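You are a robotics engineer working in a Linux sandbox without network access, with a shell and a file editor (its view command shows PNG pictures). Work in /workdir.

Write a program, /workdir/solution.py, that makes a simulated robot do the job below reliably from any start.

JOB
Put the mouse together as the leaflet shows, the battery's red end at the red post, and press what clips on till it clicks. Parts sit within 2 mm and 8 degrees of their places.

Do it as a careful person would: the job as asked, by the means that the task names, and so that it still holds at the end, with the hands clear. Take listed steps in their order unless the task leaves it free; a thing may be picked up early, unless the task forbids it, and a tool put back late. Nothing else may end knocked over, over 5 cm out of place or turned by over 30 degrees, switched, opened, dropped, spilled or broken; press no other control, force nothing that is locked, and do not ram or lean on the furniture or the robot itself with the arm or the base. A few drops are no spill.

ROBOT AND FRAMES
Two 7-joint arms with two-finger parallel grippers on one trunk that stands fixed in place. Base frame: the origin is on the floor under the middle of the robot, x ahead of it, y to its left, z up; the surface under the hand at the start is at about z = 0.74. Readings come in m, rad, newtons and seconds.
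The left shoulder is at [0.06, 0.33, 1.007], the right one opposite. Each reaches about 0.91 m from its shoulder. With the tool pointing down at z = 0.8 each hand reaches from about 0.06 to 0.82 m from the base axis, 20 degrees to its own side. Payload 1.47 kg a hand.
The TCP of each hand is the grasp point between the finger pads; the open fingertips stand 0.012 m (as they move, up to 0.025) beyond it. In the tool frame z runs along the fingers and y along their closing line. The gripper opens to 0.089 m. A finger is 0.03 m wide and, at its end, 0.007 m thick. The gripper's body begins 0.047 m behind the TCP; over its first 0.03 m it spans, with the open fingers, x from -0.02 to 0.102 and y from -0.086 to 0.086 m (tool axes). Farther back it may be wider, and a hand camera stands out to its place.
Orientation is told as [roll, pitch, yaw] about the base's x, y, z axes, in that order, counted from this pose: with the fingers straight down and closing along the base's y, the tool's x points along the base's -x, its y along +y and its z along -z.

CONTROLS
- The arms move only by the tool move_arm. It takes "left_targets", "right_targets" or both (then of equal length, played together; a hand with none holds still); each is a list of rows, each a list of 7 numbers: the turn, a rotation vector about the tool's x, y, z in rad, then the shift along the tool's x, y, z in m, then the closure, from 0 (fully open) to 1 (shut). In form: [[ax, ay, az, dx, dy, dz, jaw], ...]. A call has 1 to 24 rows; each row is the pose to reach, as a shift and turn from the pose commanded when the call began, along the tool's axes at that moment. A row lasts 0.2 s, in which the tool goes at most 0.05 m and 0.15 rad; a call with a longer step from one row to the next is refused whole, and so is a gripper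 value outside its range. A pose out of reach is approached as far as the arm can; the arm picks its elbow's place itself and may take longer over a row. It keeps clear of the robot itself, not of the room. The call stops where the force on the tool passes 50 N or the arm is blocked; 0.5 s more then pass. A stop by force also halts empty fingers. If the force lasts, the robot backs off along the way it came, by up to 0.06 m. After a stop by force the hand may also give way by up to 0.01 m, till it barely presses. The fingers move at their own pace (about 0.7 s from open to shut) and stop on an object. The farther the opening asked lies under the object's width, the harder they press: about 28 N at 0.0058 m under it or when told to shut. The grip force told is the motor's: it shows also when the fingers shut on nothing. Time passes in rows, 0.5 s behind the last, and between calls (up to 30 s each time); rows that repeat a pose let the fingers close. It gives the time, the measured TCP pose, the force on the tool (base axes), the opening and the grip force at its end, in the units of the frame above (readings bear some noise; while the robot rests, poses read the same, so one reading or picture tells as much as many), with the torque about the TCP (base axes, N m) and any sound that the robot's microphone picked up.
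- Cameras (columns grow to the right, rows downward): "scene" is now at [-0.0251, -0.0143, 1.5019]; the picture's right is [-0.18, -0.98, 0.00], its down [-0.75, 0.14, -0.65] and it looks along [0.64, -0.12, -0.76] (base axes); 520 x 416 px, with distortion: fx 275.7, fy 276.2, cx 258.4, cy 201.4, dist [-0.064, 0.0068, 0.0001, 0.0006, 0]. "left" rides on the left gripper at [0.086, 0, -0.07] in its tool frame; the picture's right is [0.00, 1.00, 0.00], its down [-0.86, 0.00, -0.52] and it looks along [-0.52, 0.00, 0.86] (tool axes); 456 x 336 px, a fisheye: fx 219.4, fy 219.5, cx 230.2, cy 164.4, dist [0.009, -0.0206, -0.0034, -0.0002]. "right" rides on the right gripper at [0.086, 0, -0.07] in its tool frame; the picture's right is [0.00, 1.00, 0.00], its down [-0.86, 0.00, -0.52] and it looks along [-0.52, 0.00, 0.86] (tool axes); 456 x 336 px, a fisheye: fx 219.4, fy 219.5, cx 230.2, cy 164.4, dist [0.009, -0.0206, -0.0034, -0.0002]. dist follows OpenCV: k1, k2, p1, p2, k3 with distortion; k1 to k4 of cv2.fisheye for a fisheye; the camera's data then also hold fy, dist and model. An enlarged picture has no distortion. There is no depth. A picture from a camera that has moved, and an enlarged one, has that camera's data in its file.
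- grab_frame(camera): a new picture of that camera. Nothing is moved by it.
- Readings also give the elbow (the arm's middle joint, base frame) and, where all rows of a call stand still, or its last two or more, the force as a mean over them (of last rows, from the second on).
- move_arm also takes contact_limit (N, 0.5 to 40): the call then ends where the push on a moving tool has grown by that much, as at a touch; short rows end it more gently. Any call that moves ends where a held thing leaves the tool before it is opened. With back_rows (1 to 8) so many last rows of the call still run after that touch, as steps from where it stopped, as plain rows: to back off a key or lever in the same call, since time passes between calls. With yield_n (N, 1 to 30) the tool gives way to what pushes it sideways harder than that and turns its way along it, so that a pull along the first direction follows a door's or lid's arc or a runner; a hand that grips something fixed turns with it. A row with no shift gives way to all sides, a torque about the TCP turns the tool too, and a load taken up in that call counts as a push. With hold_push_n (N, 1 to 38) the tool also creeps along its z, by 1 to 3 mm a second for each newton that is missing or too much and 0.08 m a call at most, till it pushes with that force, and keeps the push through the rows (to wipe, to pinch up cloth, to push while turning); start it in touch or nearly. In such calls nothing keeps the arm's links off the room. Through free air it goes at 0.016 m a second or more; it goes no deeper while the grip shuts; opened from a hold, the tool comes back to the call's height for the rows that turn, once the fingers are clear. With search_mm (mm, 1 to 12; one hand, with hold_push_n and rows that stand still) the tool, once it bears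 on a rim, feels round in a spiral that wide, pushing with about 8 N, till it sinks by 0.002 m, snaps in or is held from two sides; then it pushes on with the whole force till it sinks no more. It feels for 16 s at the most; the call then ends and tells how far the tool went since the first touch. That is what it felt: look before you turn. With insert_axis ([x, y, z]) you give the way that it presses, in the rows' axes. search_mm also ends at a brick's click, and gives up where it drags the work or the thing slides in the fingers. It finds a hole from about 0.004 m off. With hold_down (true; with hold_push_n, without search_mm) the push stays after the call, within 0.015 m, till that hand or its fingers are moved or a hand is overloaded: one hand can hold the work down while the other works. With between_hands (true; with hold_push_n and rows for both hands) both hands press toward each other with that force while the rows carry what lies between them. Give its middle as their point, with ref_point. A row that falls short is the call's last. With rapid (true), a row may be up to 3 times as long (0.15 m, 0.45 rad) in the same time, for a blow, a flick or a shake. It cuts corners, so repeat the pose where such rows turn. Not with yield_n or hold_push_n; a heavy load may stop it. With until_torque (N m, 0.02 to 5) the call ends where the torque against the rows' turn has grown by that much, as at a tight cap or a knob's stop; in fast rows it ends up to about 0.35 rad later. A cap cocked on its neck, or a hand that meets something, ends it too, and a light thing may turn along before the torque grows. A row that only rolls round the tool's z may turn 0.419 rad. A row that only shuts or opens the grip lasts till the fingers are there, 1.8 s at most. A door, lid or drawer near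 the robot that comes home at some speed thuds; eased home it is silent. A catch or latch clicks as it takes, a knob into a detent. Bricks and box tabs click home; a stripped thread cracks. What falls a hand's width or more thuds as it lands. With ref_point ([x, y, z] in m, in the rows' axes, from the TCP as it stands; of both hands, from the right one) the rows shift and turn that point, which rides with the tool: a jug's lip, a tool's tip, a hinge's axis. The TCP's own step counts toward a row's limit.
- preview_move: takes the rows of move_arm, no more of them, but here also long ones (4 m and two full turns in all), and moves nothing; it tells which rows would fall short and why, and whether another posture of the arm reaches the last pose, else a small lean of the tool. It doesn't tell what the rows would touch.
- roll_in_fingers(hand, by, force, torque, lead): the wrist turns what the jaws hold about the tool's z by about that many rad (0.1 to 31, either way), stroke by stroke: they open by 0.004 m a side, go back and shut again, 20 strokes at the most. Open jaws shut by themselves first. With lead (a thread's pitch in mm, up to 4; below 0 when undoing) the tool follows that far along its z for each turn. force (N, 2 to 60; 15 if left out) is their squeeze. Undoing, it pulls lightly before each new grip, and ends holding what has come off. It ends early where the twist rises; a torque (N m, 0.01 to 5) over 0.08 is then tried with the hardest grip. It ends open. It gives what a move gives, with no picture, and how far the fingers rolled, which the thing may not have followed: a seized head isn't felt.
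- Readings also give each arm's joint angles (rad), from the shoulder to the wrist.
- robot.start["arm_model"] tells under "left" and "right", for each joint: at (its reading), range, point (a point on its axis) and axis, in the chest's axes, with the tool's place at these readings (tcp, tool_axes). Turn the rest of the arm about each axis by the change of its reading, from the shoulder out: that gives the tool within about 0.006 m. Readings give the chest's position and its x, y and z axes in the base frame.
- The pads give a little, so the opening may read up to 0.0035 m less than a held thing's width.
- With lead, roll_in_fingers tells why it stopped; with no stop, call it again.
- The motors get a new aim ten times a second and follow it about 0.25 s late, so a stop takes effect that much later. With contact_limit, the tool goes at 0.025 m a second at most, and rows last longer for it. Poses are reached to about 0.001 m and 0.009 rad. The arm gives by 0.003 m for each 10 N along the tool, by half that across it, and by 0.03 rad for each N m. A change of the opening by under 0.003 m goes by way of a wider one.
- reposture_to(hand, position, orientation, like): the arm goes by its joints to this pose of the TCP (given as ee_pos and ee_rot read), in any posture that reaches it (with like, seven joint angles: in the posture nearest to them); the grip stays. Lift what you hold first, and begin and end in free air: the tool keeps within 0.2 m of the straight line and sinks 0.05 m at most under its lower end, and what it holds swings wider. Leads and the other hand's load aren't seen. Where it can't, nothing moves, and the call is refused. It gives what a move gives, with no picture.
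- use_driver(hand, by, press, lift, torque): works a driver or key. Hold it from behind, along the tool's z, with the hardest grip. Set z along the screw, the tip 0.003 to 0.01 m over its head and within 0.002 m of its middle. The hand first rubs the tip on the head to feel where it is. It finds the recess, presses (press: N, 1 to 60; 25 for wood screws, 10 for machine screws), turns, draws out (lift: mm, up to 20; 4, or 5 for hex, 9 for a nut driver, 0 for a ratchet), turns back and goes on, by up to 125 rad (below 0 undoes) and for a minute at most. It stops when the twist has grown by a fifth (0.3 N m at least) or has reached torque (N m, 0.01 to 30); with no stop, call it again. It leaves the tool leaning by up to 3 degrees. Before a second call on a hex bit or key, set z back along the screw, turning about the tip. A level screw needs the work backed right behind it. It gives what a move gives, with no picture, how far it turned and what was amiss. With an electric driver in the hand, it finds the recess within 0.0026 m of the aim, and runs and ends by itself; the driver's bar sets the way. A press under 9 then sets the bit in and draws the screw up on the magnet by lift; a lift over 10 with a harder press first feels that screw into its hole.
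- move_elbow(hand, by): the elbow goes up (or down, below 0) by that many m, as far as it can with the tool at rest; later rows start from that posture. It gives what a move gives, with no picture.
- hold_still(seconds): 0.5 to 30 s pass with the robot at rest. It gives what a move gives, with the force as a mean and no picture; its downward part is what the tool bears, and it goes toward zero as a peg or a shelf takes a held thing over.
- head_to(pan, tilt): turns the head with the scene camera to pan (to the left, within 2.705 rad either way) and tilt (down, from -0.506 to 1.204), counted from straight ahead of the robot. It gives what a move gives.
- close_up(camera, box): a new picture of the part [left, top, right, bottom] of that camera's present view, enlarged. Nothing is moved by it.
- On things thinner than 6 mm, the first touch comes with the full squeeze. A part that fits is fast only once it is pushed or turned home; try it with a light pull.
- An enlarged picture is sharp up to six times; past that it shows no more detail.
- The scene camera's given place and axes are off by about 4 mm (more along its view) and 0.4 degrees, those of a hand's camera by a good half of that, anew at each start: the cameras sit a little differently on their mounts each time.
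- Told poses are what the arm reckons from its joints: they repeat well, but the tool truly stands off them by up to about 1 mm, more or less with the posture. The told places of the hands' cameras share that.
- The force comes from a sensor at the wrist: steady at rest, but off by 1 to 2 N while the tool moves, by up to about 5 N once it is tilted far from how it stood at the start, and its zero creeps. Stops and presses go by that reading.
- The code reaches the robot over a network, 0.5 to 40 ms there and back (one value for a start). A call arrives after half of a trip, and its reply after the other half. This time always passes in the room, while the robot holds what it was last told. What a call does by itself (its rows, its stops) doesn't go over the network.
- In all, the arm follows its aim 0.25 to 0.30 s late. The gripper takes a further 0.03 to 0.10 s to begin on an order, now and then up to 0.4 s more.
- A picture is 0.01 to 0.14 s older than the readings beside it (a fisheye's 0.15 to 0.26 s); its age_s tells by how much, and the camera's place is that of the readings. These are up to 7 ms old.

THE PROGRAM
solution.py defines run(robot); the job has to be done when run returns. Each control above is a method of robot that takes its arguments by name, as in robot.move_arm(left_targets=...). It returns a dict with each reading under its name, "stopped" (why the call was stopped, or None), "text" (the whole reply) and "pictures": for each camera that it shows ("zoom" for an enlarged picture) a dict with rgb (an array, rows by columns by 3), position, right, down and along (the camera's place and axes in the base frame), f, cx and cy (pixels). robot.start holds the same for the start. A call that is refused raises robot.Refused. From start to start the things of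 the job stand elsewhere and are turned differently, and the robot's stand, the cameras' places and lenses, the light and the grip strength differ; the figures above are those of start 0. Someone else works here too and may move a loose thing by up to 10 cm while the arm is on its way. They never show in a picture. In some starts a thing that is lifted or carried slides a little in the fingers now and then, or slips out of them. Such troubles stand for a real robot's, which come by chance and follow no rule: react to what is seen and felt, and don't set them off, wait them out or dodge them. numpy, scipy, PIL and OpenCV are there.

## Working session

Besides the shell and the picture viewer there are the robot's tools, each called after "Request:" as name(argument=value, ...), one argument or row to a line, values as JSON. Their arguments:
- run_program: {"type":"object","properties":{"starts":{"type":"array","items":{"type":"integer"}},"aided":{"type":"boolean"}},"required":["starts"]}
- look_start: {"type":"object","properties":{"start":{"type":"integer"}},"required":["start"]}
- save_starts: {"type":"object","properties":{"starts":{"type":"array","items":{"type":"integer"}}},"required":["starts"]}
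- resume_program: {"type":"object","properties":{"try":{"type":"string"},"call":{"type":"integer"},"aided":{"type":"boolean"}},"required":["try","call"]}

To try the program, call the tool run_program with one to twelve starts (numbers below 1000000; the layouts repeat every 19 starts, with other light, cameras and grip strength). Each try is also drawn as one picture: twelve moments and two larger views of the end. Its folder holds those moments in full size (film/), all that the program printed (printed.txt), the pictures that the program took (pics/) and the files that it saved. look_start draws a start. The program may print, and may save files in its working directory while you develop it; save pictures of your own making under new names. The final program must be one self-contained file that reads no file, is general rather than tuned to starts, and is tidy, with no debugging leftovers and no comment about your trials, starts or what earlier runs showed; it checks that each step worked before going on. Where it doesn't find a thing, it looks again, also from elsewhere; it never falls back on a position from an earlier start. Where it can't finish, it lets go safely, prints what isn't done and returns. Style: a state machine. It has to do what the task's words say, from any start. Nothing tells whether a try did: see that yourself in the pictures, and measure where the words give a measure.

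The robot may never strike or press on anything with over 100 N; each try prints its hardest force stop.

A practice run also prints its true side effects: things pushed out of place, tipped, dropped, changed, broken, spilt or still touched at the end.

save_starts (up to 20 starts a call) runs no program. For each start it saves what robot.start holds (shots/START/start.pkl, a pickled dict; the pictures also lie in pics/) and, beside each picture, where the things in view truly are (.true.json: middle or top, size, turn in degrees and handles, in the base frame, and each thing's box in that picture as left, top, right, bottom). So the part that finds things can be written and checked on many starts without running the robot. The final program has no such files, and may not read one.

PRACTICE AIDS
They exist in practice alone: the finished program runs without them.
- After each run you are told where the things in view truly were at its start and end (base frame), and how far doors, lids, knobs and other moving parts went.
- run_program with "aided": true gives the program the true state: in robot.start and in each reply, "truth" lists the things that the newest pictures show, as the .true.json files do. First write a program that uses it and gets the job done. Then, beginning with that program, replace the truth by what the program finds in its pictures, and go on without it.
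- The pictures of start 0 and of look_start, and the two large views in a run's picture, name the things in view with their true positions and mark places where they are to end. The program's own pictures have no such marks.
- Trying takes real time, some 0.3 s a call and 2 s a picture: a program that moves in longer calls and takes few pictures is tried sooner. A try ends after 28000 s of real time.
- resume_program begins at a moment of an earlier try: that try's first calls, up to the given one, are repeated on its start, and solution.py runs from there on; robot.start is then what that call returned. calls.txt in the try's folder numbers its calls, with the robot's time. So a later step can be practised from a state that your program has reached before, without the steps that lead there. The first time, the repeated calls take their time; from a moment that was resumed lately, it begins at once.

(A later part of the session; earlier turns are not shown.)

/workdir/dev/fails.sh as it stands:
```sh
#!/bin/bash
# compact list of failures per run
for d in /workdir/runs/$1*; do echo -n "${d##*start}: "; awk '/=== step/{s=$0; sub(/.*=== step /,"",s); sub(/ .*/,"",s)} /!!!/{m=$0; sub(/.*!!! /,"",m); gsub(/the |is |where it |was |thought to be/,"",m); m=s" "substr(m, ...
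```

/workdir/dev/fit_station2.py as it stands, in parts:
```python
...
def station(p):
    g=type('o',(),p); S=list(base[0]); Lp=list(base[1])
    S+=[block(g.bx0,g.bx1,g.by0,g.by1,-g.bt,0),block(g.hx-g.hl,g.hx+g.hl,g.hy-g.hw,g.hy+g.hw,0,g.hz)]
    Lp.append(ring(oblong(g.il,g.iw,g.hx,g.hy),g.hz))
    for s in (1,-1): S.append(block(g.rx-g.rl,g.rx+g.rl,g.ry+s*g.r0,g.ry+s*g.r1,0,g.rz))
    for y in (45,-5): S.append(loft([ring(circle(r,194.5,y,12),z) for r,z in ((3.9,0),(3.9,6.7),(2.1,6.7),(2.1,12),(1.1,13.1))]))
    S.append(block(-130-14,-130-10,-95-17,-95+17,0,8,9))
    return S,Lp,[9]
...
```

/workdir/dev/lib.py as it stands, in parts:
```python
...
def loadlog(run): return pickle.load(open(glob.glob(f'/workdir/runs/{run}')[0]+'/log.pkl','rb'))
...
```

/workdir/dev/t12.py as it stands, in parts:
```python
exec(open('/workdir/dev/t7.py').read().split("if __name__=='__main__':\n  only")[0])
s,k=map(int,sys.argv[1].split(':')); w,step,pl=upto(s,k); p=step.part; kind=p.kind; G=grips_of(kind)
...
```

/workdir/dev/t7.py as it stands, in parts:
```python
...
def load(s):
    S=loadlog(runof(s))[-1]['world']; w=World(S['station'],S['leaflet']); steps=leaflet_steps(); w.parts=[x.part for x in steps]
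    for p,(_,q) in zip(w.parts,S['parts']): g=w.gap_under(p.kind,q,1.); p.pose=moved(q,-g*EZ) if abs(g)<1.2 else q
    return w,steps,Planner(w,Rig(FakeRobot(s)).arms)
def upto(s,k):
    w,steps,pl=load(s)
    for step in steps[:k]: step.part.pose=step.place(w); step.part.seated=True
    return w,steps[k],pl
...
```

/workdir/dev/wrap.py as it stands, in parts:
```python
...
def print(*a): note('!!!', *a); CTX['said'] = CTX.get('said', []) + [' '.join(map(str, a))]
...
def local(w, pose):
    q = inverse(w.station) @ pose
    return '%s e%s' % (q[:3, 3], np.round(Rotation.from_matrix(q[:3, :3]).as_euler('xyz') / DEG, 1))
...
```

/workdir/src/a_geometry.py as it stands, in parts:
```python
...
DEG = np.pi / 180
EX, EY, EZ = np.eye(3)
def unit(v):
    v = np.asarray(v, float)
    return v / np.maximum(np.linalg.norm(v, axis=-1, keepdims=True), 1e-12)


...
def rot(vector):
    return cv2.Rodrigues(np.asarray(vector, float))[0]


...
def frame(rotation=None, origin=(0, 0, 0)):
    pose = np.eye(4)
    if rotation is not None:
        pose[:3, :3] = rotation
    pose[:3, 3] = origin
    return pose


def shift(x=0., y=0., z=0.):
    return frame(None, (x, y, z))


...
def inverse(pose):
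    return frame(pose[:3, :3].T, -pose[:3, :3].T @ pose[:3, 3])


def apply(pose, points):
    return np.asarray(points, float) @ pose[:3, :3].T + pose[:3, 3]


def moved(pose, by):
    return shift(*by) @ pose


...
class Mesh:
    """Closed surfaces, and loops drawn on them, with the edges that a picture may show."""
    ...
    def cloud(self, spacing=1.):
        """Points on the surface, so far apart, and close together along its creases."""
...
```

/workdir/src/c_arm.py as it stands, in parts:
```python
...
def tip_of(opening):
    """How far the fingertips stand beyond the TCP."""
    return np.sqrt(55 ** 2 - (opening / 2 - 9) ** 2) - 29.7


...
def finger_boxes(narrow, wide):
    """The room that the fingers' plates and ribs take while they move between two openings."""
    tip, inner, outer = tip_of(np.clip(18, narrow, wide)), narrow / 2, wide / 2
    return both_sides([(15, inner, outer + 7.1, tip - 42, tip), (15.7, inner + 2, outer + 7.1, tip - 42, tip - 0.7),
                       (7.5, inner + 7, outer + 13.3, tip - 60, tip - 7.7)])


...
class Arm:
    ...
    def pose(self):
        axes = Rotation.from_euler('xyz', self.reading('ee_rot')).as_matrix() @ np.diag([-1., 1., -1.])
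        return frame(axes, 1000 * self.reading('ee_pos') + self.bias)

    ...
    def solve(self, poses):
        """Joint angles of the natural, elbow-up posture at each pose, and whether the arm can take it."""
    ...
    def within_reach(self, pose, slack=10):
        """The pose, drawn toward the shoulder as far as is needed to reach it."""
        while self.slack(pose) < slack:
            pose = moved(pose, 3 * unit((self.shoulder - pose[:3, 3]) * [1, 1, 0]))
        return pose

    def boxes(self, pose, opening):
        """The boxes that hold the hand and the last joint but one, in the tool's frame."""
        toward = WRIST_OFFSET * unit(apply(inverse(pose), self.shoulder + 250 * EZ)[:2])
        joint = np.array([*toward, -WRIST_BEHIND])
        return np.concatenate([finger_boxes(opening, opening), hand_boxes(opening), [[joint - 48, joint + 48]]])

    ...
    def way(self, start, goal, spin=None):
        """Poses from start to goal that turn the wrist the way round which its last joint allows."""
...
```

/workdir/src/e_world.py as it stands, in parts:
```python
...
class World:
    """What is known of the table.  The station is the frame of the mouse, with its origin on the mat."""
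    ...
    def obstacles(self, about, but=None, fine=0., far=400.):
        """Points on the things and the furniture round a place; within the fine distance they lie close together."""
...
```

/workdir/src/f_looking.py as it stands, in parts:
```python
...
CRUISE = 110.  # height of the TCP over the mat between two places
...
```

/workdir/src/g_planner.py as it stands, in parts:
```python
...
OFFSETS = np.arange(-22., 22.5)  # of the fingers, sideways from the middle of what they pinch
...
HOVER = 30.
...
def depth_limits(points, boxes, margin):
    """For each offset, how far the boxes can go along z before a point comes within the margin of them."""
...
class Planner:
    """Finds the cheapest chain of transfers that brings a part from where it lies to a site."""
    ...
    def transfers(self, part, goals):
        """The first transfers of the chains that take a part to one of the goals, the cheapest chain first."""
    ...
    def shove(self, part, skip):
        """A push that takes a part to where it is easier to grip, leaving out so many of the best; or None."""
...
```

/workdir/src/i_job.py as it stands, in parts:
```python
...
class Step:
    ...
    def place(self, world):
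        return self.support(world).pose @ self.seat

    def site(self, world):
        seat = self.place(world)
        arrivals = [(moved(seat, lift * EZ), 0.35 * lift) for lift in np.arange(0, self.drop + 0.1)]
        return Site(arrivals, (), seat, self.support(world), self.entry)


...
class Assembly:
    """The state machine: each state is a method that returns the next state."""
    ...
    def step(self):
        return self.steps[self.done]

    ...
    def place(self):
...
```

```bash
cd /workdir && dev/fails.sh 026 60; grep -n -B6 -m1 "no clear way" runs/026_start13/notes.txt runs/026_start5/notes.txt runs/026_start7/notes.txt runs/026_start8/notes.txt runs/026_start9/notes.txt | cut -c1-190
```

```text
1: 
10: [1 carry: left arm: stopped in row 10 (left hand): held thing l] [1 locate: battery not ] [5 carry: right arm: stopped in row 11 (right hand): held thing] [10 take: fingers shut to 46.7 mm on pink cover, not to 52.5 mm] [10 recover: right arm: stopped in row 3 (right hand): held thin] [10 take: fingers shut to 46.4 mm on pink cover, not to 52.5 mm] [11 carry: right arm: stopped in row 13 (right hand): held thing] [12 carry: palm shell does not sit in fingers as it should]x12 [12 place: right arm: arm fell short] [12 recover: right arm: arm fell short] [12 place: left arm: arm fell short] [12 recover: left arm: arm fell short] [12 Not done; still to go in: palm shell] 
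11: [4 check: lens does not sit in its seat] [10 take: fingers shut to 46.4 mm on pink cover, not to 52.5 mm] [10 take: left arm: stopped in row 2 (left hand): held thing lef] [10 Not done; still to go in: pink cover, grey cover, palm shell] 
13: [10 shove: no clear way for right hand]x16 [10 Not done; still to go in: pink cover, grey cover, palm shell] 
14: [1 carry: left arm: stopped in row 14 (left hand): held thing l] [1 locate: battery not ]x14 [1 check: battery does not sit in its seat] [1 Not done; still to go in: battery, weight, weight, lens, cir] 
16: [9 place: speed button stays 1.9 mm above its place]x2 [9 place: speed button stays 1.8 mm above its place] [9 place: speed button stays 2.0 mm above its place]x2 [9 place: speed button stays 1.7 mm above its place] [10 take: fingers shut to 46.0 mm on pink cover, not to 52.5 mm] [11 take: fingers shut to 51.3 mm on grey cover, not to 57.7 mm] [11 carry: grey cover does not sit in fingers as it should]x3 
18: [10 take: fingers shut to 46.7 mm on pink cover, not to 52.5 mm] 
3: 
5: [10 take: right arm: stopped in row 2 (right hand): held thing l] [11 take: right arm: stopped in row 2 (right hand): held thing l]x2 [11 carry: right arm: stopped in row 18 (right hand): held thing] [12 shove: no clear way for right hand]x2 [12 Not done; still to go in: palm shell] 
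7: [4 carry: lens does not sit in fingers as it should] [7 take: no clear way for left hand]x3 [7 take: fingers shut to 5.6 mm on microswitch, not to 12.7 mm] [9 locate: speed button not ] [10 take: fingers shut to 46.1 mm on pink cover, not to 52.5 mm]x2 [10 carry: left arm: stopped in row 2 (left hand): held thing le] [10 take: fingers shut to 46.4 mm on pink cover, not to 52.5 mm]x5 [10 take: fingers shut to 47.2 mm on pink cover, not to 52.5 mm] [11 shove: no clear way for right hand]x2 [11 take: right arm: stopped in row 2 (right hand): held thing l] 
8: [10 carry: no clear way for right hand]x6 [10 Not done; still to go in: pink cover, grey cover, palm shell] 
9: [1 carry: no clear way for left hand]x16 [1 Not done; still to go in: battery, weight, weight, lens, cir] 
runs/026_start13/notes.txt-113-[ 760]    call 407 heard 'snap'
runs/026_start13/notes.txt-114-[ 760]       free  407 miss [-0.04  0.28  0.9 ] F [ 0.2 -0.3  2.5] 4.0 floor 24.0 finger 2.5 weight [-1.1 14.8 21.5] box0
runs/026_start13/notes.txt-115-[ 774]   inspected {2: 6.2} [-0.03  0.17 -0.08] [ 0.09  0.11 -0.2 ]
runs/026_start13/notes.txt-116-[ 774] === step 10 pink cover call 415
runs/026_start13/notes.txt-117-[ 794]   located pink cover {2: 3.0} [ 235.04 -115.46  -12.55] e[81.1 -4.  -5.3] gap 0.00
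runs/026_start13/notes.txt-118-[ 821]   shove right [-24.25 -14.    -0.  ] z [ 0.27  0.15 -0.95] y [0.82 0.48 0.31]
runs/026_start13/notes.txt:119:[ 822] !!! shove: no clear way for the right hand
--
runs/026_start5/notes.txt-160-[1349]    call 510 heard 'snap'
runs/026_start5/notes.txt-161-[1349]       free  510 miss [-0.67  0.52  1.49] F [-0.9 -0.8  2.7] 4.0 floor 31.6
runs/026_start5/notes.txt-162-[1361]   inspected {2: 2.6} [-0.32 -0.15 -0.47] [ 0.07 -0.13  0.42]
runs/026_start5/notes.txt-163-[1361] === step 12 palm shell call 517
runs/026_start5/notes.txt-164-[1376]   located palm shell {2: 2.2} [259.78 -61.75   0.43] e[ 0.7  0.5 87.7] gap 0.00
runs/026_start5/notes.txt-165-[1389]   shove right [-24.25  14.    -0.  ] z [ 0.27 -0.15 -0.95] y [ 0.82 -0.48  0.31]
runs/026_start5/notes.txt:166:[1390] !!! shove: no clear way for the right hand
--
runs/026_start7/notes.txt-76-[ 534]    call 282 heard 'snap'
runs/026_start7/notes.txt-77-[ 534]       free  282 miss [ 0.05 -0.14  0.02] F [-1.   0.8  0.3] 4.0 floor 14.4 finger 0.2 circuit board [41.5 13.3 13.9] box0
runs/026_start7/notes.txt-78-[ 546]   inspected {2: 4.3} [-0.09  0.7  -0.44] [1.43 1.58 0.71]
runs/026_start7/notes.txt-79-[ 546] === step 7 microswitch call 289
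runs/026_start7/notes.txt-80-[ 565]   located microswitch {2: 4.7, 3: 4.2} [-271.2  -179.16   -8.15] e[ -90.     0.  -162.9] gap 0.00
runs/026_start7/notes.txt-81-[ 597]   plan l>mat[ 0.  1. -0.] c19.4 w12.7 lean 0/0 gaps [3.0, 3.0] lift 0
runs/026_start7/notes.txt:82:[ 598] !!! take: no clear way for the left hand
--
runs/026_start8/notes.txt-207-[2284]     sight 10 carry pink cover score 3.1 shift [0.6  0.4  1.06] turn [ 1.14 -1.2  -1.24] open 51.5
runs/026_start8/notes.txt-208-[2288]       free  761 miss [-0.08  0.2   0.65] F [1.2 2.1 2.8] 4.0 floor 7.7
runs/026_start8/notes.txt-209-[2302]   located pink cover {2: 2.5} [  46.89 -135.75   35.62] e[-135.5   14.9  -21.7] gap 0.00
runs/026_start8/notes.txt-210-[2331]   plan r>mat[-0.  -0.7  0.7] c30.8 w7.2 lean 46/45 gaps [3.0, 3.0] lift 0
runs/026_start8/notes.txt-211-[2349]     sight 10 take pink cover score 2.6 shift [-0.16 -0.46  0.01] turn [-0.02 -0.03  0.28] open 13.3
runs/026_start8/notes.txt-212-[2352]       free  773 miss [-0.22  0.07  0.29] F [-1.2 -1.9 -0.1] 4.0 floor 5.2
runs/026_start8/notes.txt:213:[2356] !!! carry: no clear way for the right hand
--
runs/026_start9/notes.txt-12-[ 214]   inspected {2: 3.6} [-0.41 -0.61 -0.22] [-1.28  1.61 -0.55]
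runs/026_start9/notes.txt-13-[ 214] === step 1 battery call 89
runs/026_start9/notes.txt-14-[ 231]   located battery {2: 1.6} [-312.     39.86    2.65] e[-179.8  -16.4  -27.5] gap 0.00
runs/026_start9/notes.txt-15-[ 238]   plan l>mat[ 0. -0. -1.] c12.3 w49.5 lean 16/0 gaps [3.0, 3.0] lift 0
runs/026_start9/notes.txt-16-[ 248]     sight 1 take battery score 2.2 shift [-0.29 -0.28  0.09] turn [-0.    0.   -0.41] open 55.6
runs/026_start9/notes.txt-17-[ 250]       free  100 miss [-0.02  0.22  0.07] F [-0.3 -0.3 -0.1] 4.0 floor 1.0
runs/026_start9/notes.txt:18:[ 255] !!! carry: no clear way for the left hand
```

```bash
cd /workdir && cat dev/t5.py | head -24; grep -n "^def \|^class " src/a_geometry.py src/d_vision.py | cut -c1-170
```

```text
# offline planner check on the survey's poses
exec(open('/workdir/dev/lib.py').read())
import os
class FakeRobot:
    def __init__(s,n): s.start=pickle.load(open(f'/workdir/shots/{n}/start.pkl','rb'))
def surveyed(s):
    fn=f'/workdir/dev/survey{s}.pkl'
    if not os.path.exists(fn):
        L=loadlog(f'01[23]_start{s}'); v=mosaic([l['pic'] for l in L[1:]])
        st=board_in(v); lf=leaflet_in(v,st); true=shift(*(L[0]['base']*1000),751.3)@turn(EZ,-np.pi/2)
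        v.pose=true@inverse(st)@v.pose; w=World(true,lf); w.parts=[x.part for x in leaflet_steps()]; v.discount(PROJECT_BOARD.mesh,true); v.discount(LEAFLET,w.leaflet_pose)
        for i in (5,8,12,1,10,11,0,4,2,3,6,7,9):
            part=w.parts[i]; k=part.kind
            if k in ON_STANDS: part.pose=true@ON_STANDS[k]; continue
            px=hot_spots(k,v,v.scale(true[:3,3]),w.open_ground(v,part),8); gs=w.guesses(part,[v],px,k.downs)
            if gs[0].score<1.5: gs=ranked(gs+w.guesses(part,[v],px,all_round(70),keep=16))
            gs=w.polished(part,[v],gs); p=gs[0].pose
            d=-p[2,:3]; near=[x for x in k.downs for x in [y[:3,:3]@x for y in k.symmetries] if x@d>np.cos(12*DEG)]
            if near and not (k.round and k is BATTERY): p=twisted(p,turn_between(p[:3,:3]@max(near,key=lambda x:x@d),-EZ),apply(p,k.mesh.centre))
            part.pose=moved(p,-w.gap_under(k,p)*EZ)
        pickle.dump((true,lf,[p.pose for p in w.parts]),open(fn,'wb'))
    true,lf,poses=pickle.load(open(fn,'rb')); w=World(true,lf); steps=leaflet_steps(); w.parts=[x.part for x in steps]
    for p,q in zip(w.parts,poses): p.pose=q
    return w,steps
src/a_geometry.py:28:def unit(v):
src/a_geometry.py:33:def wrap(angle):
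src/a_geometry.py:37:def rot(vector):
src/a_geometry.py:41:def rotvec(matrix):
src/a_geometry.py:45:def angle_of(matrix):
src/a_geometry.py:49:def frame(rotation=None, origin=(0, 0, 0)):
src/a_geometry.py:57:def shift(x=0., y=0., z=0.):
src/a_geometry.py:61:def turn(axis, angle):
src/a_geometry.py:65:def inverse(pose):
src/a_geometry.py:69:def apply(pose, points):
src/a_geometry.py:73:def moved(pose, by):
src/a_geometry.py:77:def twisted(pose, vector, about):
src/a_geometry.py:83:def blend(a, b, share):
src/a_geometry.py:87:def turn_between(a, b):
src/a_geometry.py:96:def all_round(count):
src/a_geometry.py:109:def ring(outline, z):
src/a_geometry.py:113:def circle(radius, x=0., y=0., count=32):
src/a_geometry.py:118:def oblong(half_x, half_y, x=0., y=0., corner=0.):
src/a_geometry.py:127:def loft(rings, paints=0, caps=None, pose=None):
src/a_geometry.py:152:def prism(outline, low, high, paint=0, pose=None):
src/a_geometry.py:156:def block(x0, x1, y0, y1, z0, z1, paint=0):
src/a_geometry.py:160:def spread_along(ends, lengths, spacing):
src/a_geometry.py:168:class Mesh:
src/d_vision.py:12:def mat_pixels(rgb):
src/d_vision.py:17:def blurred(image, sigma):
src/d_vision.py:21:def sampled(image, pixels):
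src/d_vision.py:27:def sixteenths(directions):
src/d_vision.py:31:def credit(edge):
src/d_vision.py:36:def fitting(inside, outside):
src/d_vision.py:41:def shares(pixels, normals):
src/d_vision.py:50:def visible(points, eye, screens):
src/d_vision.py:61:class View:
src/d_vision.py:170:def slide(view, mesh, pose, screens, reach):
src/d_vision.py:189:def robust_step(rows, offsets, strengths, spreads, drift, width):
src/d_vision.py:199:def fit(mesh, pose, views, play, reaches, screens=(), paints=(), axes=np.eye(3), wobble=0.1):
src/d_vision.py:223:def judge(kind, pose, views, screens=()):
src/d_vision.py:241:def attitudes(kind, downs):
src/d_vision.py:250:def hot_spots(kind, view, scale, mask, count):
src/d_vision.py:273:def match(kind, view, pixel, floor, turns):
```

```bash
cd /workdir && cat > dev/snap.py <<'EOF'
# offline Assembly from a snapshot: m = at(run, call)  (nearest snapshot at or before call)
exec(open('/workdir/dev/lib.py').read())
def at(run, call):
    D = pickle.load(open(f'/workdir/runs/{run}/snaps.pkl', 'rb')); call = max(k for k in D if k != 'start' and k <= call); S = D[call]
    class R: start = D['start']
    m = Assembly(R()); w = World(S['world']['station'], S['world']['leaflet']); w.parts = [x.part for x in m.steps]
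    w.base.pose = S['world']['base']
    for i, (p, (_, q)) in enumerate(zip(w.parts, S['world']['parts'])): p.pose = q; p.seated = i < S['done']
    for a, v in zip(m.rig.arms, S['arms']): a.mount, a.bias, a.aim, a.jaw = v
    m.world = m.scout.world = m.pilot.world = w; m.planner = Planner(w, m.rig.arms); m.done = S['done']; side = {a.side: a for a in m.rig.arms}
    m.pilot.out = side.get(S['out']); m.part = m.step.part; m.S = S; m.call = call
    return m
def calls(run): return [(k, v['state'], v['done']) for k, v in pickle.load(open(f'/workdir/runs/{run}/snaps.pkl', 'rb')).items() if k != 'start']
def loc(w, pose):
    q = inverse(w.station) @ pose; return '%s z%s x%s' % (q[:3, 3].round(0), q[:3, 2].round(2), q[:3, 0].round(2))
def why(m, arm, start, goal, opening, load=()):
    w = m.world; points = w.obstacles(w.station[:3, 3], far=900)
    room = lambda pose: w.room(pose, np.array([*arm.boxes(pose, opening), *load]), points)
    def lifted(pose, height, back):
        rise = max(w.station[2, 3] + height - pose[2, 3], 0)
        return arm.within_reach(moved(pose, rise * EZ + back * unit((arm.shoulder - pose[:3, 3]) * [1, 1, 0])))
    ends = [(pose[:3, 3], room(pose)) for pose in (start, goal)]; print('start', loc(w, start), '%.1f' % ends[0][1], 'goal', loc(w, goal), '%.1f' % ends[1][1], 'ik', arm.solve([start, goal])[1], arm.solve([goal])[0])
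    for height, back in ((None, 0), (CRUISE, 0), (CRUISE + 50, 140)):
        stops = [start, goal] if height is None else [start, lifted(start, height, 0), lifted(start, height, back), lifted(goal, height, back), lifted(goal, height, 0), goal]
        poses = [pose for a, b in zip(stops, stops[1:]) if np.abs(a - b).max() > 1e-6 for pose in arm.way(a, b)]
        poses = [arm.within_reach(pose, 4) for pose in poses[:-1]] + [goal]
        short = [room(pose) - min(20, *(0.6 * free - 1 + 0.1 * np.linalg.norm(pose[:3, 3] - place) for place, free in ends)) for pose in poses]
        print(' ', height, back, 'worst %.1f at %d/%d' % (min(short), np.argmin(short), len(poses)), 'ik %.2f' % arm.solve(poses)[1].mean())
EOF
cat > /tmp/a.py <<'EOF'
exec(open('/workdir/dev/snap.py').read())
for run,done in (('026_start13',10),('026_start5',12),('026_start7',11)):
    c=[k for k,s,d in calls(run) if d==done and s=='recover'][0]; m=at(run,c); print(run,c)
    sh=m.planner.shove(m.part,0); why(m,sh.arm,sh.arm.aim,moved(sh.start,HOVER*EZ),88.7); why(m,sh.arm,sh.arm.aim,moved(sh.start,HOVER*EZ),0)
run='026_start7'; c=[k for k,s,d in calls(run) if d==7 and s=='recover'][0]; m=at(run,c); print(run,c)
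t=m.planner.transfers(m.part,[m.step.site(m.world)])[0]; goal=t.source@t.held
why(m,t.arm,t.arm.aim,t.arm.within_reach(moved(goal@shift(z=-8-15),15*EZ),4),88.7)
EOF
python /tmp/a.py; grep -n -A12 -m1 "no clear way" runs/026_start9/notes.txt | cut -c1-170
```

```text
026_start13 420
start [ 265. -126.   89.] z[ 0.  0. -1.] x[-0.29  0.96  0.  ] 21.6 goal [ 297. -113.   59.] z[ 0.27  0.15 -0.95] x[-0.5   0.87  0.  ] -20.3 ik [ True  True] [[ 0.2   0.26 -0.17  2.26 -0.49  0.52 -0.07]]
  None 0 worst -7.1 at 4/5 ik 1.00
  110.0 0 worst -7.1 at 7/8 ik 1.00
  160.0 140 worst -7.1 at 16/17 ik 1.00
start [ 265. -126.   89.] z[ 0.  0. -1.] x[-0.29  0.96  0.  ] 45.2 goal [ 297. -113.   59.] z[ 0.27  0.15 -0.95] x[-0.5   0.87  0.  ] 2.6 ik [ True  True] [[ 0.2   0.26 -0.17  2.26 -0.49  0.52 -0.07]]
  None 0 worst 2.0 at 4/5 ik 1.00
  110.0 0 worst 2.0 at 7/8 ik 1.00
  160.0 140 worst 2.0 at 16/17 ik 1.00
026_start5 522
start [251. -93. 105.] z[ 0. -0. -1.] x[-0.92  0.39 -0.  ] 55.6 goal [ 293. -107.   59.] z[ 0.27 -0.15 -0.95] x[ 0.5   0.87 -0.  ] -19.4 ik [ True  True] [[-0.01  0.44 -0.11  1.93 -0.3   0.92  0.61]]
  None 0 worst -6.8 at 18/19 ik 1.00
  110.0 0 worst -6.8 at 21/22 ik 1.00
  160.0 140 worst -6.8 at 32/33 ik 1.00
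start [251. -93. 105.] z[ 0. -0. -1.] x[-0.92  0.39 -0.  ] 47.1 goal [ 293. -107.   59.] z[ 0.27 -0.15 -0.95] x[ 0.5   0.87 -0.  ] 7.2 ik [ True  True] [[-0.01  0.44 -0.11  1.93 -0.3   0.92  0.61]]
  None 0 worst 3.9 at 18/19 ik 1.00
  110.0 0 worst 3.9 at 21/22 ik 1.00
  160.0 140 worst 3.9 at 32/33 ik 1.00
026_start7 881
start [253. -20.  92.] z[-0.  0. -1.] x[ 0.12  0.99 -0.  ] 32.9 goal [279.  -7.  58.] z[ 0.  0. -1.] x[-0.5   0.87  0.  ] -3.9 ik [ True  True] [[ 0.09  0.62 -0.    1.65 -0.    0.87 -0.43]]
  None 0 worst -0.5 at 6/7 ik 1.00
  110.0 0 worst -0.5 at 9/10 ik 1.00
  160.0 140 worst -0.5 at 19/20 ik 1.00
start [253. -20.  92.] z[-0.  0. -1.] x[ 0.12  0.99 -0.  ] 49.2 goal [279.  -7.  58.] z[ 0.  0. -1.] x[-0.5   0.87  0.  ] 14.9 ik [ True  True] [[ 0.09  0.62 -0.    1.65 -0.    0.87 -0.43]]
  None 0 worst 7.0 at 6/7 ik 1.00
  110.0 0 worst 7.0 at 9/10 ik 1.00
  160.0 140 worst 7.0 at 19/20 ik 1.00
026_start7 296
start [-265. -233.   91.] z[-0.  0. -1.] x[-0.13  0.99  0.  ] 35.5 goal [-265. -199.   53.] z[ 0. -0. -1.] x[-0.29  0.96 -0.  ] 0.1 ik [ True  True] [[ 0.15  0.11  0.    2.45 -0.    0.58  0.45]]
  None 0 worst 1.1 at 1/2 ik 1.00
  110.0 0 worst 1.1 at 4/5 ik 1.00
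  160.0 140 worst 1.1 at 14/15 ik 1.00
18:[ 255] !!! carry: no clear way for the left hand
19-[ 270]       free  108 miss [-0.17 -0.06  1.28] F [-0.7 -0.9  2.2] 3.0 floor 1.8
20-[ 285]   located battery {2: 2.4} [-312.03   39.72    2.6 ] e[-179.6  -16.2  -27.9] gap 0.00
21-[ 292]   plan l>mat[ 0. -0. -1.] c12.3 w49.5 lean 16/0 gaps [3.0, 3.0] lift 0
22-[ 301]     sight 1 take battery score 2.4 shift [ 0.23 -0.13  0.09] turn [-0.    0.   -0.55] open 55.6
23-[ 303]       free  121 miss [0.58 0.19 0.2 ] F [-0.4 -0.3  0. ] 4.0 floor 1.3
24-[ 308] !!! carry: no clear way for the left hand
25-[ 316]       touch 131 miss [-0.13  0.06  0.02] F [-0.3 -0.2 -0.1] 3.0 floor 1.2
26-[ 328]   located battery {2: 2.5} [-312.08   39.38    2.61] e[-179.8  -16.3  -28.1] gap 0.00
27-[ 335]   plan l>mat[ 0. -0. -1.] c12.3 w49.5 lean 16/0 gaps [3.0, 3.0] lift 0
28-[ 345]     sight 1 take battery score 2.1 shift [-0.02 -0.13  0.1 ] turn [-0.01 -0.   -0.54] open 55.6
29-[ 347]       free  144 miss [-0.39  0.11 -0.01] F [-0.2 -0.3  0. ] 4.0 floor 0.8
30-[ 351] !!! carry: no clear way for the left hand
```

```bash
cd /workdir && cat > /tmp/a.py <<'EOF'
exec(open('/workdir/dev/snap.py').read())
for run,done in (('026_start9',1),('026_start8',10)):
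    cs=[k for k,s,d in calls(run) if d==done and s=='locate']; m=at(run,cs[2] if done==1 else cs[-2]); print(run,m.call,loc(m.world,m.part.pose))
    t=m.planner.transfers(m.part,[m.step.site(m.world)])[0]; goal=t.source@t.held; arm=t.arm
    hull = apply(inverse(t.held), m.part.kind.mesh.hull); m.part.pose=None
    w=m.world; pts=w.obstacles(w.station[:3,3],far=900)
    for h in (0,8,20,38,60):
        p=moved(goal,h*EZ); print(h,[round(w.room(p,b[None],pts),1) for b in [*arm.boxes(p,t.width),np.array((hull.min(0),hull.max(0)))]])
    why(m,arm,arm.within_reach(moved(goal,38*EZ),4),arm.within_reach(moved(t.target@t.held,HOVER*EZ),4),t.width,[(hull.min(0),hull.max(0))])
EOF
python /tmp/a.py; grep -n "stopped" runs/026_start9/notes.txt | head -3; tail -c 600 runs/026_start9/printed.txt; ls runs/026_start9 runs/026_start9/film
```

```text
026_start9 134 [-312.   40.    3.] z[-0.24  0.13  0.96] x[ 0.84 -0.46  0.27]
0 [np.float64(4.8), np.float64(0.5), np.float64(6.1), np.float64(1.2), np.float64(14.1), np.float64(6.3), np.float64(14.3), np.float64(13.5), np.float64(14.3), np.float64(14.6), np.float64(15.9), np.float64(10.2), np.float64(36.1), np.float64(11.1), np.float64(70.4), np.float64(48.5), np.float64(80.2), np.float64(127.8), np.float64(0.0)]
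8 [np.float64(12.8), np.float64(3.9), np.float64(14.1), np.float64(5.0), np.float64(22.1), np.float64(14.3), np.float64(16.2), np.float64(13.3), np.float64(17.1), np.float64(14.7), np.float64(22.8), np.float64(17.1), np.float64(43.0), np.float64(19.0), np.float64(73.4), np.float64(52.6), np.float64(87.5), np.float64(135.8), np.float64(0.0)]
20 [np.float64(16.3), np.float64(3.2), np.float64(17.7), np.float64(4.3), np.float64(26.0), np.float64(14.0), np.float64(20.0), np.float64(13.3), np.float64(25.6), np.float64(16.4), np.float64(32.8), np.float64(18.2), np.float64(53.4), np.float64(31.0), np.float64(78.0), np.float64(60.1), np.float64(98.6), np.float64(147.7), np.float64(0.0)]
38 [np.float64(20.6), np.float64(4.0), np.float64(22.0), np.float64(3.8), np.float64(30.3), np.float64(14.2), np.float64(33.2), np.float64(20.0), np.float64(41.7), np.float64(29.5), np.float64(38.6), np.float64(27.9), np.float64(68.9), np.float64(49.0), np.float64(85.1), np.float64(73.3), np.float64(115.5), np.float64(165.6), np.float64(0.0)]
60 [np.float64(27.7), np.float64(4.0), np.float64(29.4), np.float64(4.4), np.float64(39.5), np.float64(16.1), np.float64(48.2), np.float64(38.3), np.float64(51.4), np.float64(42.2), np.float64(52.9), np.float64(46.2), np.float64(88.4), np.float64(71.0), np.float64(93.9), np.float64(91.3), np.float64(136.6), np.float64(187.5), np.float64(4.4)]
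start [-315.   44.   58.] z[ 0.24 -0.13 -0.96] x[ 0.48  0.88 -0.  ] 0.0 goal [ -49. -133.   55.] z[-0. -0. -1.] x[ 0.5   0.87 -0.  ] 30.0 ik [ True  True] [[ 0.61  0.55  0.    1.77 -0.    0.82  0.08]]
  None 0 worst -14.7 at 6/9 ik 1.00
  110.0 0 worst 5.4 at 0/13 ik 1.00
  160.0 140 worst 11.6 at 0/22 ik 1.00
026_start8 877 [  44. -136.   36.] z[ 0.08  0.71 -0.7 ] x[ 0.91 -0.34 -0.25]
0 [np.float64(8.7), np.float64(5.1), np.float64(9.2), np.float64(5.2), np.float64(20.9), np.float64(14.0), np.float64(37.8), np.float64(30.0), np.float64(45.5), np.float64(36.5), np.float64(50.1), np.float64(45.9), np.float64(73.8), np.float64(95.8), np.float64(12.8), np.float64(41.0), np.float64(113.8), np.float64(148.5), np.float64(-20.3)]
8 [np.float64(16.7), np.float64(13.1), np.float64(17.2), np.float64(13.2), np.float64(28.9), np.float64(22.0), np.float64(45.8), np.float64(38.0), np.float64(53.5), np.float64(44.1), np.float64(56.7), np.float64(52.6), np.float64(80.9), np.float64(103.1), np.float64(20.8), np.float64(49.0), np.float64(121.8), np.float64(155.4), np.float64(-12.3)]
20 [np.float64(28.7), np.float64(25.1), np.float64(29.2), np.float64(25.2), np.float64(40.9), np.float64(34.0), np.float64(57.8), np.float64(50.0), np.float64(65.5), np.float64(55.7), np.float64(67.0), np.float64(63.0), np.float64(91.7), np.float64(112.2), np.float64(32.8), np.float64(61.0), np.float64(133.8), np.float64(165.8), np.float64(-0.3)]
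38 [np.float64(46.7), np.float64(43.1), np.float64(47.2), np.float64(43.2), np.float64(58.9), np.float64(52.0), np.float64(75.8), np.float64(68.0), np.float64(82.2), np.float64(73.3), np.float64(83.3), np.float64(79.1), np.float64(108.4), np.float64(126.7), np.float64(50.8), np.float64(79.0), np.float64(150.7), np.float64(181.2), np.float64(17.7)]
60 [np.float64(68.7), np.float64(65.1), np.float64(69.2), np.float64(65.2), np.float64(80.9), np.float64(74.0), np.float64(97.8), np.float64(90.0), np.float64(100.7), np.float64(95.0), np.float64(104.0), np.float64(99.7), np.float64(129.2), np.float64(145.5), np.float64(69.1), np.float64(95.8), np.float64(170.6), np.float64(200.1), np.float64(39.7)]
start [  54. -152.   73.] z[ 0.08  0.71 -0.7 ] x[-0.42 -0.61 -0.67] 17.7 goal [-193. -116.   59.] z[-0.71  0.   -0.71] x[-0.71  0.    0.71] 30.0 ik [ True  True] [[ 0.26  0.78  0.49  1.69  0.85  0.42 -1.75]]
  None 0 worst -20.0 at 8/20 ik 0.20
  110.0 0 worst 2.5 at 9/24 ik 0.42
  160.0 140 worst 13.0 at 31/32 ik 0.69
17 Not done; still to go in: battery, weight, weight, lens, circuit board, microswitch, microswitch, scroll wheel, speed button, pink cover, grey cover, palm shell
runs/026_start9:
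calls.txt
film
film.png
log.pkl
notes.txt
pics
printed.txt
snaps.pkl
solution.py

runs/026_start9/film:
00_0s.png
01_21s.png
02_72s.png
03_105s.png
04_159s.png
05_205s.png
06_300s.png
07_382s.png
08_535s.png
09_673s.png
10_912s.png
11_989s.png
```

```bash
cd /workdir && cat dev/takes.py; python dev/takes.py 026 | cut -c1-170 | head -70; cat dev/ov.py
```

```text
import sys,glob,re
for d in sorted(glob.glob(f'/workdir/runs/{sys.argv[1]}*')):
    L=open(d+'/notes.txt').read().split('\n'); step=0
    for i,l in enumerate(L):
        if '=== step' in l: step=int(l.split()[l.split().index('step')+1])
        if '  plan' in l and step in (10,11):
            m=re.search(r'plan (\w)>(\w+).* c(\S+) w(\S+) lean (\S+)',l); out='ok'; fl=[]
            for x in L[i+1:i+14]:
                if '!!!' in x: out=x.split('!!! ')[1]; out=re.sub(r'the fingers shut to| mm on.*|\w+ arm: stopped in |\(.*','',out)[:22]; break
                if 'carry' in x: out='ok'+re.search(r'open (\S+)',x).group(1); break
                f=re.search(r'(touch|free).* floor (\S+)',x)
                if f: fl.append(f.group(1)[0]+f.group(2))
            if float(m.group(4))>30: print(d.split('start')[1],m.group(1)+m.group(2)[0],'w'+m.group(4)[:2],m.group(5).split('/')[0],fl[-1] if fl else '',out.replace('take: ',''),end=' | ')
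print()
1 lr w50 1 t-0.1 ok50.1 | 1 rS w52 15 f1.0 ok52.0 | 1 rr w50 1 t0.1 ok50.1 | 1 rS w52 35 f1.6 ok52.4 | 10 rr w50 9 t0.4 ok50.0 | 10 rS w52 34 f1.1  46.7 | 10 rr w50 9 t0.
# usage: ov.py RUN cols size [tag substrings or indices]
exec(open('/workdir/dev/lib.py').read())
L=loadlog(sys.argv[1]); cols=int(sys.argv[2]); size=int(sys.argv[3]); ims=[]; args=[a for a in sys.argv[4:] if a!='raw']
for i,l in enumerate(L):
    if 'jpg' not in l or not any((a.isdigit() and int(a)==i) or (not a.isdigit() and (' '+l['tag']).find(' '+a)>=0) for a in args): continue
    v=unpack(l)
    if 'fit' in l: items=[(KIND[l['fit'][0]].mesh,l['fit'][1])]
    else:
        w=restore(l.get('after') or next((m for m in L[i:] if m['tag']!=l['tag']),l)['world']); items=[(t.kind.mesh,t.pose) for t in w.things() if v.within(v.pixels(t.middle),-50)]
    ims.append(label(draw(v,[] if 'raw' in sys.argv else items,size/v.rgb.shape[1]),'%d %s'%(i,l['tag'])))
show(ims,cols)
```

```bash
cd /workdir && python dev/takes.py 026 | tr '|' '\n' | grep w52 | tr '\n' '|'; echo; python - <<'EOF'
exec(open('/workdir/dev/lib.py').read())
L=loadlog('026_start7'); print([(i,l['tag']) for i,l in enumerate(L) if l['tag'].startswith('10')])
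EOF
grep -n -B7 -m2 "shut to 46" runs/026_start7/notes.txt | cut -c1-160
```

```text
 1 rS w52 15 f1.0 ok52.0 | 1 rS w52 35 f1.6 ok52.4 | 10 rS w52 34 f1.1  46.7 | 10 rS w52 35 t1.2  46.4 | 10 rS w52 35 f2.0 ok51.7 | 10 rS w52 24 f1.8 carry: row 13  | 10 rS w52 24 f1.6 ok52.4 | 11 rS w52 25 f2.1  46.4 | 11 rm w52 46 f4.0 ok51.5 | 11 rm w52 47 f5.7 ok51.5 | 11 rm w52 57 f2.7 ok51.5 | 11 rm w52 57 f3.2 ok51.5 | 16 rS w52 35 f1.3  46.0 | 16 rS w52 15 f2.3 ok52.4 | 16 lS w52 62 f0.1 ok52.1 | 16 lS w52 62 f-0.2 ok51.7 | 16 lS w52 62 f-0.3 ok52.1 | 16 lS w52 62 t0.3 ok52.1 | 18 lS w52 35 f2.0  46.7 | 18 lS w52 34 t1.1 ok52.9 | 18 rS w52 34 f1.9 ok53.1 | 3 lS w52 35 f1.4 ok52.5 | 3 lS w52 62 t-0.5 ok51.9 | 5 rS w52 25 f1.6 ok51.7 | 5 rm w52 35 f2.9 carry: row 18  | 5 rS w52 21 f1.9 ok53.2 | 7 rS w52 35 f1.9  46.1 | 7 lm w52 5 f0.8 carry: row 2  | 7 rS w52 35 f1.8  46.1 | 7 rS w52 35 f1.0  46.4 | 7 lS w52 35 f1.9  46.4 | 7 rm w52 46 t0.5 ok51.5 | 7 lS w52 35 f0.9  47.2 | 7 lS w52 35 f1.7  46.4 | 7 lS w52 35 f1.9  46.4 | 7 lS w52 35 f1.7  46.4 | 7 lm w52 59 f1.3 ok52.5 | 7 rS w52 35 t0.7 ok52.0 | 7 lS w52 62 t-0.0 ok52.0 | 8 rm w52 31 f0.9 ok51.5 | 8 rm w52 57 f2.8 ok51.5 | 8 rm w52 47 f5.7 ok51.5 | 8 lm w52 57 f2.3 ok51.5 | 8 lm w52 58 f2.4 ok51.5 | 8 lm w52 57 f2.4 ok51.5 | 8 rm w52 36 f5.0 ok51.5 | 8 rm w52 58 f3.1 ok51.5 | 8 rm w52 57 f2.0 ok51.5 | 8 rm w52 47 f5.1 ok51.5 |
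[(130, '10 locate'), (131, '10 locate'), (132, '10 locate'), (133, '10 locate'), (134, '10 take'), (135, '10 carry'), (136, '10 carry'), (137, '10 locate'), (138, '10 locate'), (139, '10 take'), (140, '10 locate'), (141, '10 locate'), (142, '10 take'), (143, '10 locate'), (144, '10 locate'), (145, '10 take'), (146, '10 carry'), (147, '10 carry'), (148, '10 locate'), (149, '10 locate'), (150, '10 take'), (151, '10 locate'), (152, '10 locate'), (153, '10 take'), (154, '10 locate'), (155, '10 locate'), (156, '10 take'), (157, '10 locate'), (158, '10 locate'), (159, '10 locate'), (160, '10 locate'), (161, '10 take'), (162, '10 carry'), (163, '10 locate'), (164, '10 locate'), (165, '10 take'), (166, '10 locate'), (167, '10 locate'), (168, '10 take'), (169, '10 carry'), (170, '10 carry'), (171, '10 locate'), (172, '10 locate'), (173, '10 take'), (174, '10 locate'), (175, '10 locate'), (176, '10 take'), (177, '10 locate'), (178, '10 locate'), (179, '10 take'), (180, '10 locate'), (181, '10 locate'), (182, '10 locate'), (183, '10 locate'), (184, '10 take'), (185, '10 carry'), (186, '10 locate'), (187, '10 locate'), (188, '10 take'), (189, '10 carry'), (190, '10 carry'), (191, '10 check'), (192, '10 check'), (193, '10 check'), (194, '10 check')]
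158-[1529]     sight 10 carry pink cover score 2.8 shift [0.07 0.02 0.04] turn [-0.2  -0.76 -0.09] open 49.9
159-[1529]     sight 10 carry project board score 0.0 shift [-0.    0.19 -0.  ] turn [0.   0.   0.05] open 49.9
160-[1534]       free  572 miss [-0.41 -0.62  0.17] F [-0.5 -0.6 -0. ] 4.0 floor 2.3
161-[1548]   located pink cover {2: 3.1} [ 168.49 -184.15  -12.02] e[23.5 -7.7 88.8] gap 0.00
162-[1553]   plan r>SEAT c9.9 w52.5 lean 35/10 gaps [2.0, 1.0] lift 2
163-[1560]     sight 10 take pink cover score 4.0 shift [ 0.02 -0.05 -0.14] turn [-0.03 -0.09  0.14] open 56.8
164-[1564]       free  584 miss [ 0.3   0.14 -0.1 ] F [-0.6 -0.7  0.2] 4.0 floor 1.9
165:[1566] !!! take: the fingers shut to 46.1 mm on the pink cover, not to 52.5 mm
--
177-[1681]     sight 10 carry pink cover score 2.7 shift [0.1  0.05 0.27] turn [-0.65 -0.81  0.16] open 49.9
178-[1682]     sight 10 carry project board score 0.0 shift [-0.    0.13 -0.  ] turn [0.   0.   0.09] open 49.9
179-[1686]       free  629 miss [0.26 0.4  0.9 ] F [ 0.1 -0.9  2.6] 4.0 floor 0.5
180-[1699]   located pink cover {2: 3.0} [ 170.55 -183.03  -11.95] e[23.6 -7.6 89.9] gap 0.00
181-[1704]   plan r>SEAT c10.0 w52.5 lean 35/10 gaps [1.4, 1.0] lift 2
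182-[1708]     sight 10 take pink cover score 4.0 shift [ 0.    0.03 -0.2 ] turn [-0.04 -0.11  0.01] open 56.0
183-[1712]       free  641 miss [-0.78  0.26  0.31] F [-0.5 -0.5  0.8] 4.0 floor 1.8
184:[1715] !!! take: the fingers shut to 46.1 mm on the pink cover, not to 52.5 mm
```

```bash
cd /workdir && cat > /tmp/a.py <<'EOF'
exec(open('/workdir/dev/snap.py').read())
def contact(kind,held,width):
    P=apply(inverse(held),kind.cloud); tip=tip_of(width); out=[]
    for s in (1,-1):
        near=P[(s*P[:,1]>width/2-3)]; near=near[np.argsort(-s*near[:,1])]
        dx=15-np.abs(near[:,0]); dz=tip-2-near[:,2]; ok=(dx>0)&(dz>0); q=near[ok]
        out.append('side%+d '%s+' '.join('y%.1f(x%.1f dz%.1f)'%(s*p[1]-width/2,p[0],tip-2-p[2]) for p in q[np.linspace(0,len(q)-1,5).astype(int)]))
    return '\n'.join(out)
if __name__=='__main__':
  for run,i in (('026_start7',139),('026_start7',150),('026_start1',None)):
    L=loadlog(run)
    for i in ([i] if i else [k for k,l in enumerate(L) if l['tag'] in ('10 take','11 take')][1::2]):
        l=L[i]; m=at(run,l['call']); m.part.pose=l['prior']; ts=m.planner.transfers(m.part,[m.step.site(m.world)]); t=ts[0]
        print(run,i,m.part.kind.name,'lean %.0f'%(np.arccos(-(t.source@t.held)[2,2])/DEG),t.width,'tool in cover',t.held[:3,3],'z',t.held[:3,2],'y',t.held[:3,1]); print(contact(m.part.kind,t.held,t.width))
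        print('   alts',[(round(x.cost,1),x.arm.side[0],round(np.arccos(-(x.source@x.held)[2,2])/DEG),round(x.width)) for x in ts[:8]])
EOF
python /tmp/a.py; grep -A3 "shut to 46" runs/026_start7/notes.txt | grep located | cut -c1-110;  grep -B6 "shut to 46" runs/026_start7/notes.txt | grep located | cut -c1-110
```

```text
026_start7 139 pink cover lean 35 52.533975235902844 tool in cover [36.22 28.69 25.76] z [ 0.05  0.17 -0.98] y [ 0.95 -0.31  0.  ]
side+1 y0.4(x-14.8 dz4.6) y-0.4(x-14.7 dz6.3) y-1.5(x-14.1 dz4.9) y-2.2(x-12.4 dz1.7) y-3.0(x-11.9 dz2.0)
side-1 y0.1(x-12.0 dz0.4) y-0.5(x-11.8 dz13.0) y-1.1(x-13.7 dz13.0) y-1.9(x-14.9 dz19.4) y-2.9(x-10.6 dz7.1)
   alts [(np.float64(9.9), 'r', 35, 53), (np.float64(9.9), 'r', 35, 53), (np.float64(10.1), 'r', 25, 53), (np.float64(10.2), 'r', 25, 53), (np.float64(15.1), 'r', 34, 49), (np.float64(15.1), 'r', 34, 49), (np.float64(15.5), 'r', 44, 49)]
026_start7 150 pink cover lean 35 52.533975235902844 tool in cover [36.25 28.77 25.27] z [ 0.05  0.17 -0.98] y [ 0.95 -0.31  0.  ]
side+1 y0.4(x-14.8 dz5.1) y-0.3(x-13.2 dz1.4) y-1.4(x-13.0 dz1.5) y-2.1(x-13.7 dz8.5) y-3.0(x-11.9 dz2.5)
side-1 y0.1(x-12.1 dz0.3) y-0.5(x-11.4 dz10.7) y-1.1(x-13.6 dz12.9) y-1.9(x-14.8 dz17.8) y-2.9(x-10.6 dz7.6)
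   alts [(np.float64(10.0), 'r', 35, 53), (np.float64(10.0), 'r', 35, 53), (np.float64(10.1), 'r', 25, 53), (np.float64(10.2), 'r', 25, 53), (np.float64(15.9), 'r', 34, 49), (np.float64(15.9), 'r', 34, 49), (np.float64(16.3), 'r', 44, 49)]
026_start1 97 pink cover lean 15 52.533975235902844 tool in cover [38.45 35.55 20.31] z [-0.05 -0.17 -0.98] y [ 0.95 -0.31  0.  ]
side+1 y0.1(x-14.9 dz0.9) y-0.6(x-12.5 dz0.3) y-1.6(x-11.8 dz1.5) y-2.3(x-12.8 dz1.8) y-3.0(x-10.4 dz0.8)
side-1 y0.1(x-12.2 dz0.5) y-0.1(x-14.2 dz8.1) y-0.5(x-14.7 dz3.4) y-1.6(x-11.9 dz1.3) y-2.9(x-13.4 dz8.4)
   alts [(np.float64(11.3), 'r', 15, 53), (np.float64(11.6), 'r', 15, 53), (np.float64(16.4), 'r', 44, 49), (np.float64(16.7), 'l', 44, 49)]
026_start1 113 grey cover lean 35 52.533975235902844 tool in cover [ 36.25 -28.77  25.27] z [ 0.05 -0.17 -0.98] y [0.95 0.31 0.  ]
side+1 y0.3(x14.9 dz2.1) y-0.4(x14.4 dz3.2) y-1.5(x12.9 dz1.6) y-2.3(x12.2 dz0.5) y-3.0(x14.4 dz7.7)
side-1 y0.1(x12.1 dz0.2) y-0.5(x11.7 dz13.2) y-1.1(x11.4 dz3.1) y-1.8(x12.9 dz6.9) y-3.0(x10.6 dz5.5)
   alts [(np.float64(9.6), 'r', 35, 53), (np.float64(9.7), 'r', 25, 53), (np.float64(11.1), 'r', 15, 53), (np.float64(13.6), 'l', 5, 53), (np.float64(13.7), 'l', 5, 53), (np.float64(15.5), 'r', 34, 49)]
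[1584]   located pink cover {2: 3.0} [ 166.5  -184.73  -12.03] e[23.9 -7.6 76.6] gap 0.00
[1729]   located pink cover {2: 3.0} [ 172.1  -183.41  -12.04] e[24.1 -7.6 80.4] gap 0.00
[1765]   located pink cover {2: 3.4} [ 171.08 -184.59  -11.9 ] e[24.1 -7.4 67.6] gap 0.00
[1808]   located pink cover {2: 3.5} [ 158.62 -177.84  -12.55] e[81.1 -4.  50.5] gap 0.00
[2033]   located pink cover {2: 3.3} [-192.83 -185.18  -11.59] e[24.1 -7.1 76.1] gap 0.00
[2062]   located pink cover {2: 3.4} [-193.47 -186.17  -11.63] e[24.1 -7.2 64.5] gap 0.00
[2086]   located pink cover {2: 3.0} [-205.15 -178.94  -12.55] e[81.1 -4.  48.9] gap 0.00
[1548]   located pink cover {2: 3.1} [ 168.49 -184.15  -12.02] e[23.5 -7.7 88.8] gap 0.00
[1699]   located pink cover {2: 3.0} [ 170.55 -183.03  -11.95] e[23.6 -7.6 89.9] gap 0.00
[1729]   located pink cover {2: 3.0} [ 172.1  -183.41  -12.04] e[24.1 -7.6 80.4] gap 0.00
[1765]   located pink cover {2: 3.4} [ 171.08 -184.59  -11.9 ] e[24.1 -7.4 67.6] gap 0.00
[2001]   located pink cover {2: 3.3} [-191.13 -183.97  -11.72] e[24.  -7.3 88.6] gap 0.00
[2033]   located pink cover {2: 3.3} [-192.83 -185.18  -11.59] e[24.1 -7.1 76.1] gap 0.00
[2062]   located pink cover {2: 3.4} [-193.47 -186.17  -11.63] e[24.1 -7.2 64.5] gap 0.00
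```

```bash
cd /workdir && grep -h "SEAT" runs/026*/notes.txt | grep -E "w(52|49|50|57)" | grep -v "w49.5 " | sed 's/.*lean [0-9]*\///' | sort | uniq -c | tr '\n' '|'; echo; cat > /tmp/b.py <<'EOF'
exec(open('/workdir/dev/t7.py').read().split("if __name__")[0].replace("if __name__=='__main__'","if 0"))
w,step,pl=upto(1,10); kind=step.part.kind; seat=step.place(w)
pts=w.obstacles(apply(seat,kind.mesh.centre),step.part,75,330)
shell=Mesh(kind.surfaces[:1]).cloud(0.4)
def overlap(held,width,tol=0.5):
    P=apply(inverse(held),shell); out=[]
    for s in (1,-1):
        q=P[s*P[:,1]>(s*P[:,1]).max()-tol]; dx=15-np.abs(q[:,0]); dz=tip_of(width)-2-q[:,2]; out.append(np.minimum(dx,dz).max())
    return out
for yaw,pitch in ((0,0),(14,0),(18,0),(21,0),(24,0),(27,0),(21,4),(18,4),(21,-4)):
    axis=rot(EZ*-yaw*DEG)@rot(EY*pitch*DEG)@EX; d=shell@axis; width=np.ptp(d); row=[]
    faces=[shell[d<d.min()+0.5],shell[d>d.max()-0.5]]
    for lift in (0,2,4,5,6):
        best=(-9,)
        for lean in range(-40,41,10):
            along=rot(axis*lean*DEG)@unit(-EZ+axis*axis[2]); c=np.mean([f.mean(0) for f in faces],0); c+=axis*((d.max()+d.min())/2-c@axis)
            pose=frame(np.c_[np.cross(axis,along),axis,along],c)@shift(z=-tip_of(width)-4)
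            tool=moved(seat,lift*EZ)@pose; local=apply(inverse(tool),pts); local=local[(np.abs(local)<[42,width/2+20,60]).all(1)]
            lim=depth_limits(local,finger_boxes(width-0.6,width+2),0.6)
            F=[apply(inverse(pose),f) for f in faces]
            for o,l in zip(OFFSETS,lim):
                l=min(l,12); ov=min(np.minimum(15-np.abs(f[:,0]-o),tip_of(width)-2+l-f[:,2]).max() for f in F)
                if ov>best[0]: best=(ov,lean,o)
        row.append('%4.1f(%3d)'%best[:2])
    print(yaw,pitch,'w%.1f'%width,*row)
EOF
python /tmp/b.py
```

```text
      3 0 gaps [1.4, 1.4] lift 5|      1 0 gaps [2.0, 1.4] lift 5|      2 10 gaps [0.7, 1.0] lift 2|      3 10 gaps [1.0, 1.0] lift 2|      1 10 gaps [1.0, 1.0] lift 5|      8 10 gaps [1.4, 1.0] lift 2|      4 10 gaps [2.0, 1.0] lift 2|      3 10 gaps [3.0, 1.0] lift 2|      6 20 gaps [3.0, 1.0] lift 5|Traceback (most recent call last):
  File "/tmp/b.py", line 1, in <module>
    exec(open('/workdir/dev/t7.py').read().split("if __name__")[0].replace("if __name__=='__main__'","if 0"))
    ~~~~^^^^^^^^^^^^^^^^^^^^^^^^^^^^^^^^^^^^^^^^^^^^^^^^^^^^^^^^^^^^^^^^^^^^^^^^^^^^^^^^^^^^^^^^^^^^^^^^^^^^^
  File "<string>", line 2
    exec(open('/workdir/dev/t5.py').read().split("
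                                                 ^
SyntaxError: unterminated string literal (detected at line 2)
```

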